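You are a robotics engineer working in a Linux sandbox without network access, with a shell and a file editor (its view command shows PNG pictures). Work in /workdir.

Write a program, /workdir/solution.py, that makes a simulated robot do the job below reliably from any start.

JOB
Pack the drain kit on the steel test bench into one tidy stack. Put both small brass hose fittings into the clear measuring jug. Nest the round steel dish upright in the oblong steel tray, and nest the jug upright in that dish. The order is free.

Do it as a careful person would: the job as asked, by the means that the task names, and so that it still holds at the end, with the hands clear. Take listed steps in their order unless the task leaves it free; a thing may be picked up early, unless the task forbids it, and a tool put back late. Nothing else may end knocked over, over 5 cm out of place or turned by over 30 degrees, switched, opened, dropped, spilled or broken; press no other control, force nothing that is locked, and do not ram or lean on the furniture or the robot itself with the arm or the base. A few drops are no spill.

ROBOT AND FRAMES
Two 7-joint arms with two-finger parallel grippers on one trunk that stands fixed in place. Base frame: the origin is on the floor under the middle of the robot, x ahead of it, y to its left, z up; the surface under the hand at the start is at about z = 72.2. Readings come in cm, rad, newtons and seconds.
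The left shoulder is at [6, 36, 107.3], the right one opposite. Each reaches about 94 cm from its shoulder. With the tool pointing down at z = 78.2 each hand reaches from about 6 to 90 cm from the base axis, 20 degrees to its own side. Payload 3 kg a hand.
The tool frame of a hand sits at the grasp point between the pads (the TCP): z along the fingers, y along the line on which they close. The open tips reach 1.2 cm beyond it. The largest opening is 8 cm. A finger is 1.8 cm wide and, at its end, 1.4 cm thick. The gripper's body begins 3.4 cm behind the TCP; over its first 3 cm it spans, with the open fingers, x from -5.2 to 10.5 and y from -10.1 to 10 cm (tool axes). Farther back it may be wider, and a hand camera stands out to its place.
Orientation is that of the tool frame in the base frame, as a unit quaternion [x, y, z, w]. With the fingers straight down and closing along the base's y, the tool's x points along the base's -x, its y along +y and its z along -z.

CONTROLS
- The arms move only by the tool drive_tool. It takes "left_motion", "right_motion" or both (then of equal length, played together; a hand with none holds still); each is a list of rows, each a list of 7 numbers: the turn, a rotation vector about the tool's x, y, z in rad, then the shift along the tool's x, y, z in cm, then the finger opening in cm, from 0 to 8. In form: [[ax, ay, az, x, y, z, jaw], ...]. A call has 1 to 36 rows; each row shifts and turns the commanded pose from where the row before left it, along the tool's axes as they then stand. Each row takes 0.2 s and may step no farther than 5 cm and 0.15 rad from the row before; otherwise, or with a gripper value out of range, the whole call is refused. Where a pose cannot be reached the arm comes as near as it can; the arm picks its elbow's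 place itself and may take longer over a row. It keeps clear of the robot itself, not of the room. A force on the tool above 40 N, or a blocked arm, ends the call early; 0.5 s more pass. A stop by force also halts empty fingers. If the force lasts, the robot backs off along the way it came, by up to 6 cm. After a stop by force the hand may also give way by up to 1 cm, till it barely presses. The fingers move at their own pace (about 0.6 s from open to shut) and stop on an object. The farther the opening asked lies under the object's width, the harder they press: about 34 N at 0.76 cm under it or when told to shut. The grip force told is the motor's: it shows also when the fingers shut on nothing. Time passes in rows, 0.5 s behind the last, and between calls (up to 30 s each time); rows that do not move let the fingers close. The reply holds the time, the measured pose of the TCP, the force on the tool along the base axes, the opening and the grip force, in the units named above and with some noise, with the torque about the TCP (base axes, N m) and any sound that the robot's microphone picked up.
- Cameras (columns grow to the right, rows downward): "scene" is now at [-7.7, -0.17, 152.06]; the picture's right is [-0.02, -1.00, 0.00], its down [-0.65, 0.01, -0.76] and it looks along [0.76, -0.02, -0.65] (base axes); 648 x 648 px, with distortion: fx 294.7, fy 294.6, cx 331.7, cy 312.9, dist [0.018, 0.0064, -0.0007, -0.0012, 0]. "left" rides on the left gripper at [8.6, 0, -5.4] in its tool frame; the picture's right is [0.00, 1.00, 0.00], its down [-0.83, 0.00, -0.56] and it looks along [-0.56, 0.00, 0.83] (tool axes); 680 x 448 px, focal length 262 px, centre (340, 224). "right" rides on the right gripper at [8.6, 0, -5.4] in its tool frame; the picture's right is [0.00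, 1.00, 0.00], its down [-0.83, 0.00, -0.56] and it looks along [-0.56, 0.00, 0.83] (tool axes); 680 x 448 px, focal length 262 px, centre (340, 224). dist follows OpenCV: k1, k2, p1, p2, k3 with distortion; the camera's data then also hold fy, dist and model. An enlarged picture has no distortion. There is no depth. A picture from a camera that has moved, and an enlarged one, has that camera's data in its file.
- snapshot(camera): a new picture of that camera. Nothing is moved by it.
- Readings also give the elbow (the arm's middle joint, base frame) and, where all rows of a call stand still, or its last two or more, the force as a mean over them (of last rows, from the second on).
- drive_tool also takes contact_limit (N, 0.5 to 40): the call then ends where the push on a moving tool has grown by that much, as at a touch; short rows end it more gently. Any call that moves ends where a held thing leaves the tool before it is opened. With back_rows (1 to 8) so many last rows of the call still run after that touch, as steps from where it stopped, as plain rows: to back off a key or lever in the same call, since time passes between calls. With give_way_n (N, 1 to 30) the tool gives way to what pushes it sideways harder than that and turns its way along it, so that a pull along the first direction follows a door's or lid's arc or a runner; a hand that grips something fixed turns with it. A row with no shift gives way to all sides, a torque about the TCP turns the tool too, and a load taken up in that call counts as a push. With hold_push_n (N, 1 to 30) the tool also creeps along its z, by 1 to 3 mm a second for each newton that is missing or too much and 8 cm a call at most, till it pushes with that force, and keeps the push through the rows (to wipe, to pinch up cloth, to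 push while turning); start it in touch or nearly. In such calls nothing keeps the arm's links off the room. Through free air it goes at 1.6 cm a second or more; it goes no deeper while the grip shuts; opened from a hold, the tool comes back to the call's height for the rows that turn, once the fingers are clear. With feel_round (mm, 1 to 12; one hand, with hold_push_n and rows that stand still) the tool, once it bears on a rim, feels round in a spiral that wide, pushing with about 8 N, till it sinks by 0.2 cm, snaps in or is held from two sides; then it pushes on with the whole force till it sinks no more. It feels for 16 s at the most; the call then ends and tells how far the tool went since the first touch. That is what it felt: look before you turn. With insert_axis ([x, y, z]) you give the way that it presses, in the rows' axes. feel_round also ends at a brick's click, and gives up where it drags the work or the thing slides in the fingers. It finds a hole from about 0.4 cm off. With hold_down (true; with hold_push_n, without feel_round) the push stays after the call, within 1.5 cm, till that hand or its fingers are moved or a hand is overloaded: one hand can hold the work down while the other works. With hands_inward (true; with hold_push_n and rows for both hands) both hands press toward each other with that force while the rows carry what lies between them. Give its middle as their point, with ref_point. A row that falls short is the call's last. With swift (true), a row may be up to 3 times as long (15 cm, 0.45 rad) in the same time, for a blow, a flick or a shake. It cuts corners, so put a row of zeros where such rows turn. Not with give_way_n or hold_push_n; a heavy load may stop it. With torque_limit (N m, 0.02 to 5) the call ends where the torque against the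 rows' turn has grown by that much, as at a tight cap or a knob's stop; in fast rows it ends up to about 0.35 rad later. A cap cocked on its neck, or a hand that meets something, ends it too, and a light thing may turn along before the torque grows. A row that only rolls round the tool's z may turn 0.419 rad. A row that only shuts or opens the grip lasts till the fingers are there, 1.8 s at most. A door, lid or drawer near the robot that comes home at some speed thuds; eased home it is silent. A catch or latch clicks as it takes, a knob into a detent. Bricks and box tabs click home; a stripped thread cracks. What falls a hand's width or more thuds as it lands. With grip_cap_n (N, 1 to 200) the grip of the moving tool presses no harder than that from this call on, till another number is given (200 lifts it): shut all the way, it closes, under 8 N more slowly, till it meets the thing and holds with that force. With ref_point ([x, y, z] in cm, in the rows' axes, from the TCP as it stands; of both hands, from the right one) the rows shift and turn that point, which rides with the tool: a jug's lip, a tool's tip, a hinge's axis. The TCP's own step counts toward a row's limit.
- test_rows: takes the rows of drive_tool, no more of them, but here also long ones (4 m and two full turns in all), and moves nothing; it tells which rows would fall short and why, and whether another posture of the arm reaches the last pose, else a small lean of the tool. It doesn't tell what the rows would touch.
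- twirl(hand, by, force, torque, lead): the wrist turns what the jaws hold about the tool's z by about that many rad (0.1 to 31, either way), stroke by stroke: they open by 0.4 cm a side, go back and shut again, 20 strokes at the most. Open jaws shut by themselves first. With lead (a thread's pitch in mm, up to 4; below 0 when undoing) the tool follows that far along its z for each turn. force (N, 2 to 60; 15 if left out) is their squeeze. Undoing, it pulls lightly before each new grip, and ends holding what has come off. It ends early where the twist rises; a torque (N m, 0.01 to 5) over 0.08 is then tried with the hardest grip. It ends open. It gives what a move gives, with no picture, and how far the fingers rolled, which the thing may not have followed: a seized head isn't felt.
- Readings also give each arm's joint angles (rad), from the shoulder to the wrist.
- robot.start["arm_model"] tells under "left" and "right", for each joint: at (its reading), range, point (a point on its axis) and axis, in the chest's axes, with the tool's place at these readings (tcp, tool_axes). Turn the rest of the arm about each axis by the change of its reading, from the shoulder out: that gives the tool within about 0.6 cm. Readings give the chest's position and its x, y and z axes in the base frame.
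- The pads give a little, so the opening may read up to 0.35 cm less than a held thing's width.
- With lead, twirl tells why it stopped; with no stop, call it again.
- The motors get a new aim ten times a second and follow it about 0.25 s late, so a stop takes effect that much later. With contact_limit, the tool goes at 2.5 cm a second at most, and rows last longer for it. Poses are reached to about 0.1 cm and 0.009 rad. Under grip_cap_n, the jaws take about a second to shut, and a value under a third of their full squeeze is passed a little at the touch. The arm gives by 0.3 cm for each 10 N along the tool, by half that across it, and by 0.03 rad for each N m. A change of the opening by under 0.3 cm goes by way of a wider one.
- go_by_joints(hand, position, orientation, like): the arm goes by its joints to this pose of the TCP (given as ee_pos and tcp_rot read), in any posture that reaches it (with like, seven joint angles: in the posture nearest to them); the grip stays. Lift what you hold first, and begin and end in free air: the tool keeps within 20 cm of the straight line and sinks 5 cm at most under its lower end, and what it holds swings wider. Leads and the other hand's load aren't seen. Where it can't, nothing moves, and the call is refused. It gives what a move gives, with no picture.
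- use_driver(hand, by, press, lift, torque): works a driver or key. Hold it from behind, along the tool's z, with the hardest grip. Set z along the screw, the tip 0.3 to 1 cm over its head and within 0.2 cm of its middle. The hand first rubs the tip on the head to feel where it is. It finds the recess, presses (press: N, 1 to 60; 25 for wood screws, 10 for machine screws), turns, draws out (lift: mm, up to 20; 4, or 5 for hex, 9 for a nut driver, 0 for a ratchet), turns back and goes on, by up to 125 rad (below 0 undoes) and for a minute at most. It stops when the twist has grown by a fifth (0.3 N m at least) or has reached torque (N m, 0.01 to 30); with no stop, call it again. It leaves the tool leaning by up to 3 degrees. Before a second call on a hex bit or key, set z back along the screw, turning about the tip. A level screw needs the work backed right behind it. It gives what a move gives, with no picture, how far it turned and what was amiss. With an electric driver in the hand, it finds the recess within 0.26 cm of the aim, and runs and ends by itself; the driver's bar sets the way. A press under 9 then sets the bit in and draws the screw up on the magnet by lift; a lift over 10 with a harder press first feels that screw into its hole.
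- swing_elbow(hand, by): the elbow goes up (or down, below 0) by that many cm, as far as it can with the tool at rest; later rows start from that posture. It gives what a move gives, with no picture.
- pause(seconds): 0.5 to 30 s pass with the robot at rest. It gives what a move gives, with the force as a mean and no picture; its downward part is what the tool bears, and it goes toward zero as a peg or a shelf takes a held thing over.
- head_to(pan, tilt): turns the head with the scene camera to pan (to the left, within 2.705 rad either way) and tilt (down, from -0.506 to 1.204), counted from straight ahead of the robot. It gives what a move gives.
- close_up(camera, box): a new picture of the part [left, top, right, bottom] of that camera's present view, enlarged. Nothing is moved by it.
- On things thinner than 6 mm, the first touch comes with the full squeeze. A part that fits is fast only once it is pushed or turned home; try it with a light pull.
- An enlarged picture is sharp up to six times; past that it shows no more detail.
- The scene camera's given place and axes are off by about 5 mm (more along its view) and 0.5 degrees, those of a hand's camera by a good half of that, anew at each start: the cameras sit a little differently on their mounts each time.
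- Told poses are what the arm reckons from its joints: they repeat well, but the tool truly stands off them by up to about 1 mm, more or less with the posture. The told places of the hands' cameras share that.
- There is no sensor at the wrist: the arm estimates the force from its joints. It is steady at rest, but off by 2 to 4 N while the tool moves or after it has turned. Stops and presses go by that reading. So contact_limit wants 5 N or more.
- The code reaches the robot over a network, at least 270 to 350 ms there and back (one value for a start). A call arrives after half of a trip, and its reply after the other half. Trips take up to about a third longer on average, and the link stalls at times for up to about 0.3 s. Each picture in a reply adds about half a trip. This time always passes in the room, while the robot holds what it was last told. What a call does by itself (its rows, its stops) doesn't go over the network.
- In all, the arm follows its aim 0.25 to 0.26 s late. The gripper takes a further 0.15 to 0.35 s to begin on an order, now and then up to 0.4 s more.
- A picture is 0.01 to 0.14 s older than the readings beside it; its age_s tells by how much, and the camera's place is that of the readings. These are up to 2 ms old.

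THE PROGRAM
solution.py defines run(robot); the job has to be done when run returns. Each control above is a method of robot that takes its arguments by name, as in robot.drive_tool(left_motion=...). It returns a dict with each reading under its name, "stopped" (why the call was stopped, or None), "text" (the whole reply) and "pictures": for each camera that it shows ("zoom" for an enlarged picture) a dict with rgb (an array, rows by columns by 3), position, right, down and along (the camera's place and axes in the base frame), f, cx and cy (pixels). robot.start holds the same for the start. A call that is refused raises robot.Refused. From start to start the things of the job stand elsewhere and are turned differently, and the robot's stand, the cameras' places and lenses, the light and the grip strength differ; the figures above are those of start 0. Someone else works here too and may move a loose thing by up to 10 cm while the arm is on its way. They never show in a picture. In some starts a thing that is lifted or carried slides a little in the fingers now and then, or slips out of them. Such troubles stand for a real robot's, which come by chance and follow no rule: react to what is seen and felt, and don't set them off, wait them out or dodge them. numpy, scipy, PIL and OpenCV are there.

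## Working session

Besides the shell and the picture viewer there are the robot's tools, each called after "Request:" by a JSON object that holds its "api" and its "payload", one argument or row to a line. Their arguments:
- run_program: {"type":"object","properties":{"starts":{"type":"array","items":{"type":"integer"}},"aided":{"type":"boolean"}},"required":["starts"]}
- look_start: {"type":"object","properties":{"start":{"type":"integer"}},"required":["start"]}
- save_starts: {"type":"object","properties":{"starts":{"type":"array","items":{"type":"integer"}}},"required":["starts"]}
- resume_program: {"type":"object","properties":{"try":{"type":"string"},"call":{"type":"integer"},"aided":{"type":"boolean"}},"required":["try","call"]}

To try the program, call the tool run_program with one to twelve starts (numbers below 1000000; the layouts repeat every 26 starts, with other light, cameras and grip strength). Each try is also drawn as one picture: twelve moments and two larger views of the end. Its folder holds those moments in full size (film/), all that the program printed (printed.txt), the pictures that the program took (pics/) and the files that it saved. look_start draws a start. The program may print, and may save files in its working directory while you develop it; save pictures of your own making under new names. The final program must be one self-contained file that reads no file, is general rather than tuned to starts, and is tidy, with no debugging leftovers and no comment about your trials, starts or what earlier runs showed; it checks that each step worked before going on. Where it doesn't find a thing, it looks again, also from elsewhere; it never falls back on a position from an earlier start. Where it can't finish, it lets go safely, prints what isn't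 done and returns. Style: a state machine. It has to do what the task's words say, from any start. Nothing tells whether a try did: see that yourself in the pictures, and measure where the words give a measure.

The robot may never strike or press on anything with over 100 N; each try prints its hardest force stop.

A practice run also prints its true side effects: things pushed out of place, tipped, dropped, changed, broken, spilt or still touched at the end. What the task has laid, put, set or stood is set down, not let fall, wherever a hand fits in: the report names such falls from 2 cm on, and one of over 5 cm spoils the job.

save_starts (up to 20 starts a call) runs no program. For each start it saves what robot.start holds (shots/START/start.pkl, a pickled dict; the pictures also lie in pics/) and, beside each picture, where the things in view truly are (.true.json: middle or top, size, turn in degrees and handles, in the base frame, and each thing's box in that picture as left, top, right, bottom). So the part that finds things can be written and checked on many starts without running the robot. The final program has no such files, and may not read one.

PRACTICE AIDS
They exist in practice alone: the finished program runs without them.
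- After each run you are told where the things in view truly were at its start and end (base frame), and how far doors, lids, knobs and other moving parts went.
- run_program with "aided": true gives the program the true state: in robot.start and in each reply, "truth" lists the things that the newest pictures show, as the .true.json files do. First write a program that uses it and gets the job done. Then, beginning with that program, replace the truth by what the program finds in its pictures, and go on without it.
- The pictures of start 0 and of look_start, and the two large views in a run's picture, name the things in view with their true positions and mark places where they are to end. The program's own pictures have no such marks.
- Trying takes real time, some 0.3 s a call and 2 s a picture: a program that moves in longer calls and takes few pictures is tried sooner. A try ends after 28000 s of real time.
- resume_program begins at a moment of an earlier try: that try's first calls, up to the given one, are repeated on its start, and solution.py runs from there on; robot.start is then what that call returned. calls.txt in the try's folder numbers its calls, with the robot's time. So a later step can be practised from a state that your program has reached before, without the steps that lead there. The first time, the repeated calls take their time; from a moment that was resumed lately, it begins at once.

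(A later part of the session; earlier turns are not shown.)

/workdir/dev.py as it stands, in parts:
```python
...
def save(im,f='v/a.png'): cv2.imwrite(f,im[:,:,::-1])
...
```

View /workdir/v/a.png

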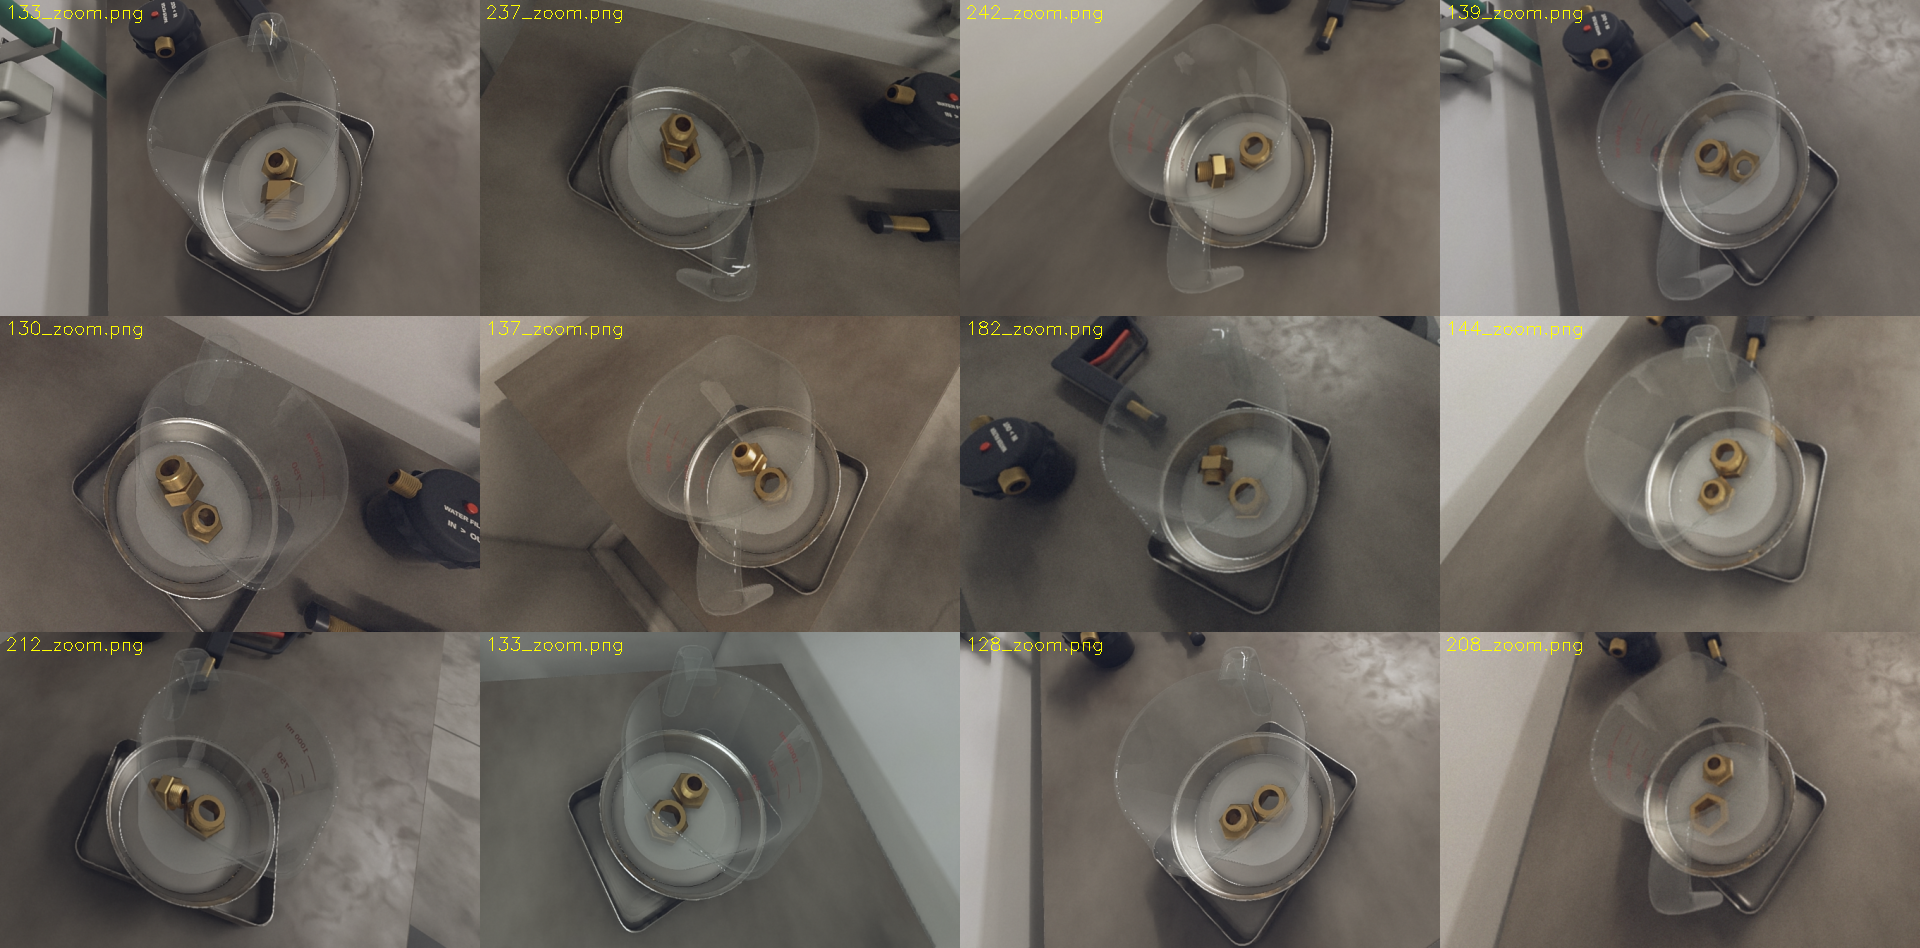

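Request:
{"api": "run_program", "payload": {
  "starts": [176,177,178,179,180,181,182,183,184,185,186,187]
}}

```text
start 176: the program ran to its end; ended at 275 s after 123 calls; force stops 0; side effects: none; picture: runs/072_start176/film.png
truly, at the start (base frame, cm): brass hose nipple middle [74.1, -26.7, 73.9], turned -35.0 degrees; jug top [63.3, -13.5, 72.6], turned 18.0 degrees; brass hose union middle [67.0, 14.0, 73.7], turned 64.0 degrees; steel parts dish middle [86.3, 31.6, 74.3], turned 19.0 degrees; drip tray top [85.0, 12.5, 72.6], turned 81.0 degrees; measuring jug middle [64.7, -13.1, 79.4], turned 18.0 degrees; parts dish top [86.3, 31.6, 73.6], turned 19.0 degrees
truly, at the end (base frame, cm): brass hose nipple middle [87.2, 11.4, 77.9], turned -91.0 degrees; jug top [84.7, 12.6, 76.3], turned 62.0 degrees; brass hose union middle [83.4, 13.7, 77.8], turned 17.0 degrees; steel parts dish middle [85.1, 12.4, 76.6], turned 8.0 degrees; drip tray top [85.0, 12.5, 72.6], turned 81.0 degrees; measuring jug middle [85.4, 13.9, 83.2], turned 62.0 degrees; parts dish top [85.1, 12.4, 75.9], turned 8.0 degrees
truly, parts that move: motor shaft turns from 0 (shut) to 360 (open) degrees: 0 at the start, 0 to 0 on the way, 0 at the end; drive isolator turns from 0 (shut) to 90 (open) degrees: 0 at the start, 0 to 0 on the way, 0 at the end
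the left hand takes the fitting to the jug
the right hand takes the fitting to the jug
the left hand takes the dish to the tray
the left hand takes the jug to the dish
The drain kit is packed.

start 177: the program ran to its end; ended at 235 s after 105 calls; force stops 0; side effects: none; picture: runs/072_start177/film.png
truly, at the start (base frame, cm): brass hose nipple middle [52.8, -26.3, 73.9], turned 55.0 degrees; jug top [56.1, -4.7, 72.6], turned 88.0 degrees; brass hose union middle [50.9, 22.3, 73.7], turned 44.0 degrees; steel parts dish middle [55.3, 35.7, 74.3], turned -108.0 degrees; drip tray top [81.7, 27.0, 72.6], turned -76.0 degrees; measuring jug middle [56.1, -3.2, 79.4], turned 88.0 degrees; parts dish top [55.3, 35.7, 73.6], turned -108.0 degrees; drive isolator middle [98.6, -1.1, 120.9], turned to 0.0 degrees (shut 0.0, open 90.0)
truly, at the end (base frame, cm): brass hose nipple middle [82.2, 28.3, 78.1], turned 130.0 degrees; jug top [81.8, 26.8, 76.3], turned 73.0 degrees; brass hose union middle [81.7, 23.9, 78.0], turned 4.0 degrees; steel parts dish middle [81.7, 27.0, 76.6], turned 146.0 degrees; drip tray top [81.7, 27.0, 72.6], turned -76.0 degrees; measuring jug middle [82.1, 28.2, 83.2], turned 73.0 degrees; parts dish top [81.7, 27.0, 75.9], turned 146.0 degrees
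truly, parts that move: drive isolator turns from 0 (shut) to 90 (open) degrees: 0 at the start, 0 to 0 on the way, 0 at the end; motor shaft turns from 0 (shut) to 360 (open) degrees: 0 at the start, 0 to 0 on the way, 0 at the end
the right hand takes the fitting to the jug
the left hand takes the fitting to the jug
the left hand takes the dish to the tray
the left hand takes the jug to the dish
The drain kit is packed.

start 178: the program ran to its end; ended at 446 s after 198 calls; force stops 0; side effects: none; picture: runs/072_start178/film.png
truly, at the start (base frame, cm): brass hose nipple middle [69.1, -29.1, 73.9], turned -67.0 degrees; jug top [64.3, -1.8, 72.6], turned 96.0 degrees; brass hose union middle [62.5, 26.5, 73.7], turned 178.0 degrees; steel parts dish middle [82.0, 37.9, 74.3], turned -46.0 degrees; drip tray top [80.0, 19.7, 72.6], turned -90.0 degrees; measuring jug middle [64.1, -0.4, 79.4], turned 96.0 degrees; parts dish top [82.0, 37.9, 73.6], turned -46.0 degrees
truly, at the end (base frame, cm): brass hose nipple middle [81.5, 22.5, 78.1], turned -144.0 degrees; jug top [80.1, 21.5, 76.3], turned -118.0 degrees; brass hose union middle [77.4, 20.5, 78.0], turned -64.0 degrees; steel parts dish middle [79.6, 21.4, 76.6], turned -4.0 degrees; drip tray top [79.5, 21.4, 72.6], turned -86.0 degrees; measuring jug middle [79.4, 20.2, 83.1], turned -118.0 degrees; parts dish top [79.6, 21.4, 75.9], turned -4.0 degrees
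truly, parts that move: motor shaft turns from 0 (shut) to 360 (open) degrees: 0 at the start, 0 to 0 on the way, 0 at the end; drive isolator turns from 0 (shut) to 90 (open) degrees: 0 at the start, 0 to 0 on the way, 0 at the end
the left hand takes the fitting to the jug
lift: the left arm stopped: stopped in row 8 (left hand): the held thing left the tool; the commanded pose is now the measured one
the right hand takes the fitting to the jug
the left hand takes the fitting to the jug
the left hand takes the dish to the tray
carry: the dish is not in the fingers
recover: the left arm stopped: stopped in row 1 (left hand): the held thing left the tool; the commanded pose is now the measured one
the left hand takes the dish to the tray
lift: the dish is not in the fingers
recover: the left arm stopped: stopped in row 1 (left hand): the held thing left the tool; the commanded pose is now the measured one
the left hand takes the dish to the tray
the left hand takes the jug to the dish
The drain kit is packed.

start 179: the program ran to its end; ended at 309 s after 137 calls; force stops 0; side effects: none; picture: runs/072_start179/film.png
truly, at the start (base frame, cm): brass hose nipple middle [45.2, -49.4, 73.9], turned -143.0 degrees; jug top [46.4, -15.3, 72.6], turned 106.0 degrees; brass hose union middle [47.9, 7.1, 73.7], turned 108.0 degrees; steel parts dish middle [54.3, 38.2, 74.3], turned 49.0 degrees; drip tray top [71.4, 14.7, 72.6], turned -123.0 degrees; measuring jug middle [46.0, -13.9, 79.4], turned 106.0 degrees; parts dish top [54.3, 38.2, 73.6], turned 49.0 degrees; drive isolator middle [88.6, -1.1, 120.9], turned to 0.0 degrees (shut 0.0, open 90.0); steel drip tray middle [71.4, 14.7, 73.9], turned -123.0 degrees; black spray gun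 middle [65.3, -17.3, 73.8], turned -80.0 degrees; motor shaft middle [47.8, -49.4, 83.5], turned to 0.0 degrees (shut 0.0, open 360.0)
truly, at the end (base frame, cm): brass hose nipple middle [69.8, 15.0, 78.2], turned -4.0 degrees; jug top [71.7, 14.9, 76.3], turned -161.0 degrees; brass hose union middle [73.6, 14.7, 77.8], turned 173.0 degrees; steel parts dish middle [71.6, 14.7, 76.6], turned -130.0 degrees; drip tray top [71.4, 14.8, 72.6], turned -123.0 degrees; measuring jug middle [70.3, 14.4, 83.1], turned -161.0 degrees; parts dish top [71.6, 14.7, 75.9], turned -130.0 degrees; motor shaft middle [47.8, -49.4, 83.5], turned to 0.0 degrees (shut 0.0, open 360.0)
truly, parts that move: drive isolator turns from 0 (shut) to 90 (open) degrees: 0 at the start, 0 to 0 on the way, 0 at the end; motor shaft turns from 0 (shut) to 360 (open) degrees: 0 at the start, 0 to 0 on the way, 0 at the end
the left hand takes the fitting to the jug
the right hand takes the fitting to the jug
the right hand takes the fitting to the jug
the left hand takes the dish to the tray
the left hand takes the jug to the dish
The drain kit is packed.

start 180: the program ran to its end; ended at 290 s after 136 calls; force stops 0; side effects: none; picture: runs/072_start180/film.png
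truly, at the start (base frame, cm): brass hose nipple middle [59.3, -50.8, 73.9], turned -23.0 degrees; jug top [61.0, -29.4, 72.6], turned 95.0 degrees; brass hose union middle [72.8, 4.3, 73.7], turned 87.0 degrees; steel parts dish middle [76.4, 37.4, 74.3], turned -79.0 degrees; drip tray top [90.4, 5.1, 72.6], turned -107.0 degrees; measuring jug middle [60.9, -28.0, 79.4], turned 95.0 degrees; parts dish top [76.4, 37.4, 73.6], turned -79.0 degrees; motor shaft middle [67.8, -54.4, 83.5], turned to 0.0 degrees (shut 0.0, open 360.0)
truly, at the end (base frame, cm): brass hose nipple middle [90.1, 2.0, 78.0], turned -164.0 degrees; jug top [91.5, 4.6, 76.3], turned 169.0 degrees; brass hose union middle [90.1, 5.8, 77.8], turned 31.0 degrees; steel parts dish middle [90.4, 5.0, 76.6], turned -95.0 degrees; drip tray top [90.4, 5.1, 72.6], turned -107.0 degrees; measuring jug middle [90.0, 5.0, 83.1], turned 169.0 degrees; parts dish top [90.4, 5.0, 75.9], turned -95.0 degrees
truly, parts that move: motor shaft turns from 0 (shut) to 360 (open) degrees: 0 at the start, 0 to 0 on the way, 0 at the end; drive isolator turns from 0 (shut) to 90 (open) degrees: 0 at the start, 0 to 0 on the way, 0 at the end
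the right hand takes the fitting to the jug
the right hand takes the fitting to the jug
the right hand takes the fitting to the jug
the left hand takes the dish to the tray
the left hand takes the jug to the dish
The drain kit is packed.

start 181: the program ran to its end; ended at 248 s after 115 calls; force stops 0; side effects: none; picture: runs/072_start181/film.png
truly, at the start (base frame, cm): brass hose nipple middle [65.1, -23.0, 73.9], turned 117.0 degrees; jug top [56.4, -2.4, 72.6], turned -100.0 degrees; brass hose union middle [56.2, 20.4, 73.7], turned -154.0 degrees; steel parts dish middle [81.3, 39.7, 74.3], turned 37.0 degrees; drip tray top [82.1, 15.5, 72.6], turned 82.0 degrees; measuring jug middle [56.2, -3.9, 79.4], turned -100.0 degrees; parts dish top [81.3, 39.7, 73.6], turned 37.0 degrees; drive isolator middle [103.6, -1.1, 120.9], turned to 0.0 degrees (shut 0.0, open 90.0)
truly, at the end (base frame, cm): brass hose nipple middle [82.3, 12.5, 78.0], turned -129.0 degrees; jug top [82.2, 15.2, 76.3], turned -114.0 degrees; brass hose union middle [82.3, 16.7, 77.8], turned -155.0 degrees; steel parts dish middle [82.2, 15.5, 76.6], turned 8.0 degrees; drip tray top [82.1, 15.5, 72.6], turned 82.0 degrees; measuring jug middle [81.5, 13.9, 83.2], turned -114.0 degrees; parts dish top [82.2, 15.5, 75.9], turned 8.0 degrees
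truly, parts that move: drive isolator turns from 0 (shut) to 90 (open) degrees: 0 at the start, 0 to 0 on the way, 0 at the end; motor shaft turns from 0 (shut) to 360 (open) degrees: 0 at the start, 0 to 0 on the way, 0 at the end
the left hand takes the fitting to the jug
the right hand takes the fitting to the jug
the left hand takes the dish to the tray
the left hand takes the jug to the dish
The drain kit is packed.

start 182: the program ran to its end; ended at 289 s after 133 calls; force stops 0; side effects: none; picture: runs/072_start182/film.png
truly, at the start (base frame, cm): brass hose nipple middle [58.5, -46.9, 73.9], turned -159.0 degrees; jug top [57.0, -8.8, 72.6], turned -86.0 degrees; brass hose union middle [60.6, 14.2, 73.7], turned 102.0 degrees; steel parts dish middle [80.8, 35.2, 74.3], turned 6.0 degrees; drip tray top [83.9, 17.3, 72.6], turned 89.0 degrees; measuring jug middle [57.1, -10.3, 79.4], turned -86.0 degrees; parts dish top [80.8, 35.2, 73.6], turned 6.0 degrees
truly, at the end (base frame, cm): brass hose nipple middle [86.2, 16.0, 78.0], turned -112.0 degrees; jug top [83.9, 16.9, 76.3], turned -145.0 degrees; brass hose union middle [82.3, 16.6, 77.8], turned 12.0 degrees; steel parts dish middle [83.9, 17.3, 76.6], turned 2.0 degrees; drip tray top [83.9, 17.3, 72.6], turned 89.0 degrees; measuring jug middle [82.6, 16.1, 83.2], turned -145.0 degrees; parts dish top [84.0, 17.3, 75.9], turned 2.0 degrees
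truly, parts that move: motor shaft turns from 0 (shut) to 360 (open) degrees: 0 at the start, 0 to 0 on the way, 0 at the end
the right hand takes the fitting to the jug
the right hand takes the fitting to the jug
the right hand takes the fitting to the jug
the left hand takes the dish to the tray
the left hand takes the jug to the dish
The drain kit is packed.

start 183: the program ran to its end; ended at 464 s after 209 calls; force stops 0; side effects: none; picture: runs/072_start183/film.png
truly, at the start (base frame, cm): brass hose nipple middle [69.0, -39.7, 73.9], turned -22.0 degrees; jug top [67.0, -25.5, 72.6], turned -90.0 degrees; brass hose union middle [64.9, -5.2, 73.7], turned 141.0 degrees; steel parts dish middle [82.3, 13.0, 74.3], turned 83.0 degrees; drip tray top [80.0, -8.5, 72.6], turned -90.0 degrees; measuring jug middle [67.0, -27.0, 79.4], turned -90.0 degrees; parts dish top [82.3, 13.0, 73.6], turned 83.0 degrees
truly, at the end (base frame, cm): brass hose nipple middle [80.5, -6.6, 78.1], turned 79.0 degrees; jug top [80.0, -8.3, 76.3], turned 118.0 degrees; brass hose union middle [79.9, -10.2, 77.8], turned 91.0 degrees; steel parts dish middle [79.9, -8.4, 76.6], turned 179.0 degrees; drip tray top [80.0, -8.5, 72.6], turned -90.0 degrees; measuring jug middle [79.3, -7.1, 83.2], turned 118.0 degrees; parts dish top [79.9, -8.4, 75.9], turned 179.0 degrees
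truly, parts that move: motor shaft turns from 0 (shut) to 360 (open) degrees: 0 at the start, 0 to 0 on the way, 0 at the end; drive isolator turns from 0 (shut) to 90 (open) degrees: 0 at the start, 0 to 0 on the way, 0 at the end
the right hand takes the fitting to the jug
the right hand takes the fitting to the jug
the right hand takes the fitting to the jug
the right hand takes the jug to the side
the right hand takes the fitting to the jug
the right hand takes the fitting to the jug
the left hand takes the dish to the tray
the right hand takes the jug to the dish
The drain kit is packed.

start 184: the program ran to its end; ended at 315 s after 142 calls; force stops 0; side effects: none; picture: runs/072_start184/film.png
truly, at the start (base frame, cm): brass hose nipple middle [66.0, -37.1, 73.9], turned -134.0 degrees; jug top [67.2, -7.2, 72.6], turned 177.0 degrees; brass hose union middle [62.7, 14.7, 73.7], turned 87.0 degrees; steel parts dish middle [66.9, 31.7, 74.3], turned -16.0 degrees; drip tray top [91.5, 21.9, 72.6], turned 175.0 degrees; measuring jug middle [65.7, -7.1, 79.4], turned 177.0 degrees; parts dish top [66.9, 31.7, 73.6], turned -16.0 degrees; motor shaft middle [67.8, -39.4, 83.5], turned to 0.0 degrees (shut 0.0, open 360.0)
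truly, at the end (base frame, cm): brass hose nipple middle [90.3, 22.6, 78.0], turned -29.0 degrees; jug top [92.0, 21.7, 76.3], turned -122.0 degrees; brass hose union middle [93.8, 21.1, 77.9], turned 163.0 degrees; steel parts dish middle [91.7, 21.9, 76.6], turned 159.0 degrees; drip tray top [91.6, 21.9, 72.6], turned 175.0 degrees; measuring jug middle [91.1, 20.5, 83.2], turned -122.0 degrees; parts dish top [91.7, 21.9, 75.9], turned 159.0 degrees
truly, parts that move: motor shaft turns from 0 (shut) to 360 (open) degrees: 0 at the start, 0 to 0 on the way, 0 at the end; drive isolator turns from 0 (shut) to 90 (open) degrees: 0 at the start, 0 to 0 on the way, 0 at the end
the left hand takes the fitting to the jug
the right hand takes the fitting to the jug
the right hand takes the fitting to the jug
the left hand takes the dish to the tray
the left hand takes the jug to the dish
The drain kit is packed.

start 185: the program ran to its end; ended at 340 s after 154 calls; force stops 0; side effects: none; picture: runs/072_start185/film.png
truly, at the start (base frame, cm): brass hose nipple middle [42.2, -37.0, 73.9], turned 112.0 degrees; jug top [33.7, -11.1, 72.6], turned -120.0 degrees; brass hose union middle [33.8, 7.3, 73.7], turned -125.0 degrees; steel parts dish middle [36.9, 34.5, 74.3], turned 110.0 degrees; drip tray top [58.7, 34.8, 72.6], turned 85.0 degrees; measuring jug middle [33.0, -12.4, 79.4], turned -120.0 degrees; parts dish top [36.9, 34.5, 73.6], turned 110.0 degrees; black spray gun middle [55.3, -6.8, 73.8], turned -80.0 degrees; black filter housing middle [72.0, -1.5, 76.6], turned -90.0 degrees
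truly, at the end (base frame, cm): brass hose nipple middle [60.7, 33.4, 77.8], turned -33.0 degrees; jug top [58.3, 34.7, 76.3], turned -149.0 degrees; brass hose union middle [57.3, 36.7, 77.8], turned -138.0 degrees; steel parts dish middle [58.6, 34.7, 76.6], turned -68.0 degrees; measuring jug middle [57.1, 33.9, 83.2], turned -149.0 degrees; parts dish top [58.6, 34.7, 75.9], turned -68.0 degrees; motor shaft middle [37.8, -59.4, 83.5], turned to 0.0 degrees (shut 0.0, open 360.0)
truly, parts that move: motor shaft turns from 0 (shut) to 360 (open) degrees: 0 at the start, 0 to 0 on the way, 0 at the end
the left hand takes the fitting to the jug
the left hand takes the jug to the side
the left hand takes the fitting to the jug
the left hand takes the fitting to the jug
the left hand takes the dish to the tray
the left hand takes the jug to the dish
The drain kit is packed.

start 186: the program ran to its end; ended at 486 s after 218 calls; force stops 0; side effects: none; picture: runs/072_start186/film.png
truly, at the start (base frame, cm): brass hose nipple middle [71.0, -39.3, 73.9], turned -87.0 degrees; jug top [62.3, -27.2, 72.6], turned 86.0 degrees; brass hose union middle [62.0, -4.8, 73.7], turned -90.0 degrees; steel parts dish middle [86.8, 26.9, 74.3], turned -5.0 degrees; drip tray top [90.4, 3.3, 72.6], turned 51.0 degrees; measuring jug middle [62.4, -25.8, 79.4], turned 86.0 degrees; parts dish top [86.8, 26.9, 73.6], turned -5.0 degrees
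truly, at the end (base frame, cm): brass hose nipple middle [89.7, 4.2, 78.1], turned -123.0 degrees; jug top [89.6, 3.9, 76.3], turned 11.0 degrees; brass hose union middle [89.5, 1.0, 77.8], turned -122.0 degrees; steel parts dish middle [90.4, 3.3, 76.6], turned -33.0 degrees; drip tray top [90.4, 3.3, 72.6], turned 51.0 degrees; measuring jug middle [91.0, 4.2, 83.2], turned 11.0 degrees; parts dish top [90.4, 3.3, 75.9], turned -33.0 degrees
truly, parts that move: motor shaft turns from 0 (shut) to 360 (open) degrees: 0 at the start, 0 to 0 on the way, 0 at the end; drive isolator turns from 0 (shut) to 90 (open) degrees: 0 at the start, 0 to 0 on the way, 0 at the end
the right hand takes the fitting to the jug
carry: the right arm stopped: stopped in row 36 (right hand): the held thing left the tool; the commanded pose is now the measured one
the right hand takes the jug to the side
the right hand takes the fitting to the jug
the right hand takes the fitting to the jug
the left hand takes the dish to the tray
the left hand takes the jug to the dish
lift: the jug cannot be put there as it is held
recover: the jug cannot be put there as it is held
the left hand takes the jug to the dish
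The drain kit is packed.

start 187: the program ran to its end; ended at 459 s after 201 calls; force stops 0; side effects: none; picture: runs/072_start187/film.png
truly, at the start (base frame, cm): brass hose nipple middle [57.5, -26.4, 73.9], turned 133.0 degrees; jug top [57.0, -4.3, 72.6], turned -90.0 degrees; brass hose union middle [50.6, 14.9, 73.7], turned 129.0 degrees; steel parts dish middle [81.3, 39.2, 74.3], turned -55.0 degrees; drip tray top [65.5, 14.0, 72.6], turned 73.0 degrees; measuring jug middle [57.0, -5.8, 79.4], turned -90.0 degrees; parts dish top [81.3, 39.2, 73.6], turned -55.0 degrees; motor shaft middle [57.8, -39.4, 83.5], turned to 0.0 degrees (shut 0.0, open 360.0)
truly, at the end (base frame, cm): brass hose nipple middle [65.8, 16.6, 78.0], turned 58.0 degrees; jug top [66.4, 13.9, 76.3], turned 137.0 degrees; brass hose union middle [67.5, 12.6, 77.7], turned -109.0 degrees; steel parts dish middle [65.6, 14.0, 76.6], turned -55.0 degrees; drip tray top [65.5, 14.0, 72.6], turned 73.0 degrees; measuring jug middle [65.7, 14.8, 83.2], turned 137.0 degrees; parts dish top [65.6, 14.0, 75.9], turned -55.0 degrees
truly, parts that move: motor shaft turns from 0 (shut) to 360 (open) degrees: 0 at the start, 0 to 0 on the way, 0 at the end; drive isolator turns from 0 (shut) to 90 (open) degrees: 0 at the start, 0 to 0 on the way, 0 at the end
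the right hand takes the fitting to the jug
the right hand takes the jug to the side
the left hand takes the fitting to the jug
the right hand takes the fitting to the jug
the right hand takes the fitting to the jug
the left hand takes the dish to the tray
the right hand takes the jug to the dish
The drain kit is packed.
```

```bash
cd /workdir && cmp solution.py final_071.py && echo same && python -m py_compile solution.py && echo compiles && wc -l solution.py && grep -nE "open\(|imwrite|\.save\(|truth|pickle|np\.load" solution.py | head -20; ls runs | tail -14; ls runs/072_start187 runs/072_start187/film
```

```text
same
compiles
1891 solution.py
071_start174
071_start175
072_start176
072_start177
072_start178
072_start179
072_start180
072_start181
072_start182
072_start183
072_start184
072_start185
072_start186
072_start187
runs/072_start187:
calls.txt
film
film.png
pics
printed.txt
solution.py

runs/072_start187/film:
00_0s.png
01_28s.png
02_52s.png
03_87s.png
04_107s.png
05_137s.png
06_168s.png
07_216s.png
08_255s.png
09_324s.png
10_386s.png
11_459s.png
```

```bash
cd /workdir && for s in 176 177 178 179 180 181 182 183 184 185 186 187; do echo "== $s: $(cmp runs/072_start$s/solution.py solution.py && echo same) | $(tail -n 2 runs/072_start$s/printed.txt | tr '\n' '|') | $(ls runs/072_start$s/pics | grep png | tail -n 2 | tr '\n' ' ')"; done
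python - <<'E'
import glob
from PIL import Image, ImageDraw
tiles=[]
for s in range(176,188):
    p=sorted(glob.glob(f'/workdir/runs/072_start{s}/pics/*zoom*.png'))
    if not p: p=sorted(glob.glob(f'/workdir/runs/072_start{s}/pics/*.png'))
    im=Image.open(p[-1]).convert('RGB'); im.thumbnail((440,440))
    t=Image.new('RGB',(440,440)); t.paste(im,(0,0)); ImageDraw.Draw(t).text((4,4),str(s),fill=(255,255,0)); tiles.append(t)
M=Image.new('RGB',(440*4,440*3))
for i,t in enumerate(tiles): M.paste(t,((i%4)*440,(i//4)*440))
M.save('/workdir/ends_072.png')
E
```

```text
== 176: same | the left hand takes the jug to the dish|The drain kit is packed.| | 148_zoom.png 149_zoom.png 
== 177: same | the left hand takes the jug to the dish|The drain kit is packed.| | 130_zoom.png 131_zoom.png 
== 178: same | the left hand takes the jug to the dish|The drain kit is packed.| | 228_zoom.png 229_zoom.png 
== 179: same | the left hand takes the jug to the dish|The drain kit is packed.| | 161_zoom.png 162_zoom.png 
== 180: same | the left hand takes the jug to the dish|The drain kit is packed.| | 161_zoom.png 162_zoom.png 
== 181: same | the left hand takes the jug to the dish|The drain kit is packed.| | 141_zoom.png 142_zoom.png 
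== 182: same | the left hand takes the jug to the dish|The drain kit is packed.| | 160_zoom.png 161_zoom.png 
== 183: same | the right hand takes the jug to the dish|The drain kit is packed.| | 243_zoom.png 244_zoom.png 
== 184: same | the left hand takes the jug to the dish|The drain kit is packed.| | 170_zoom.png 171_zoom.png 
== 185: same | the left hand takes the jug to the dish|The drain kit is packed.| | 183_zoom.png 184_zoom.png 
== 186: same | the left hand takes the jug to the dish|The drain kit is packed.| | 252_zoom.png 253_zoom.png 
== 187: same | the right hand takes the jug to the dish|The drain kit is packed.| | 228_zoom.png 229_zoom.png 
```

View /workdir/ends_072.png

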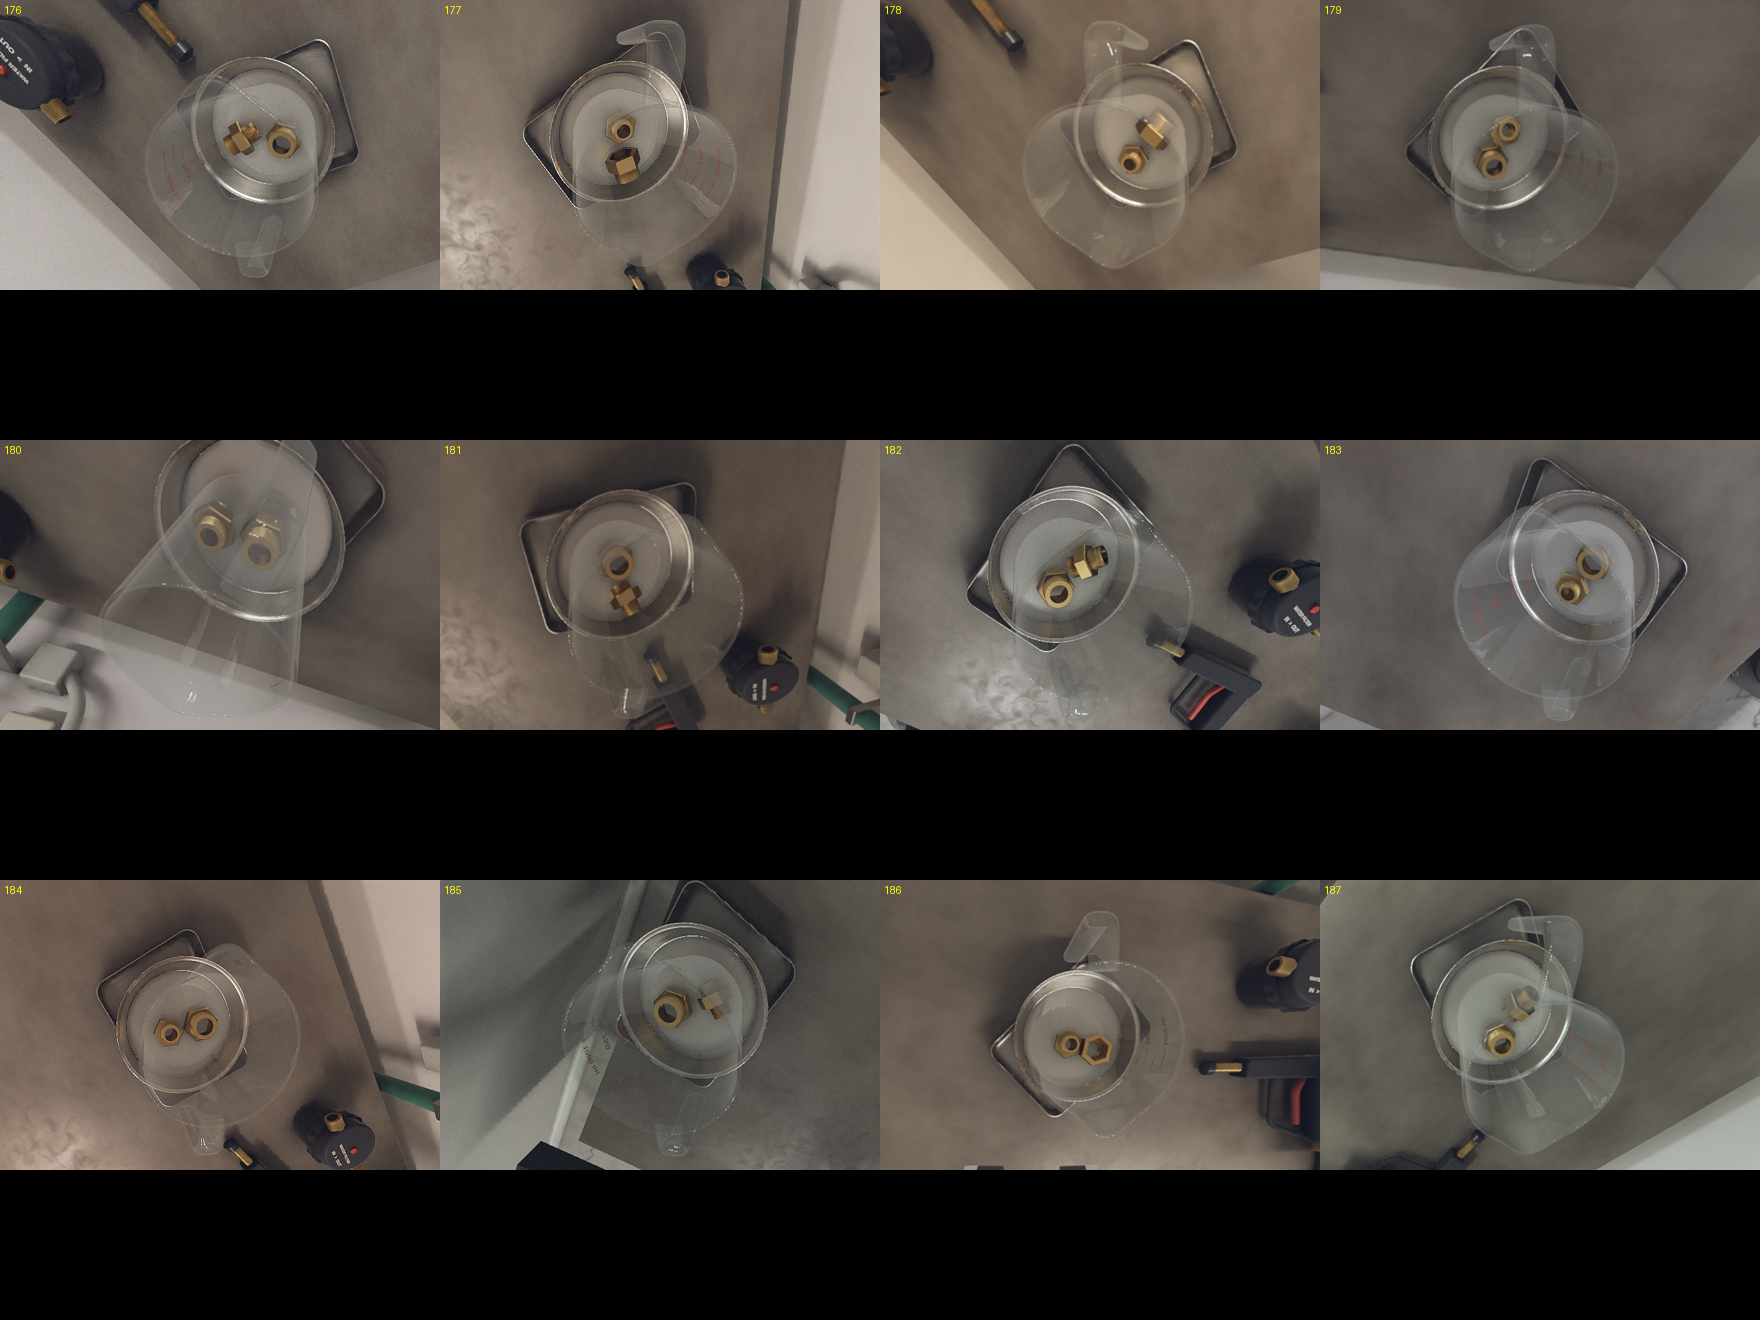

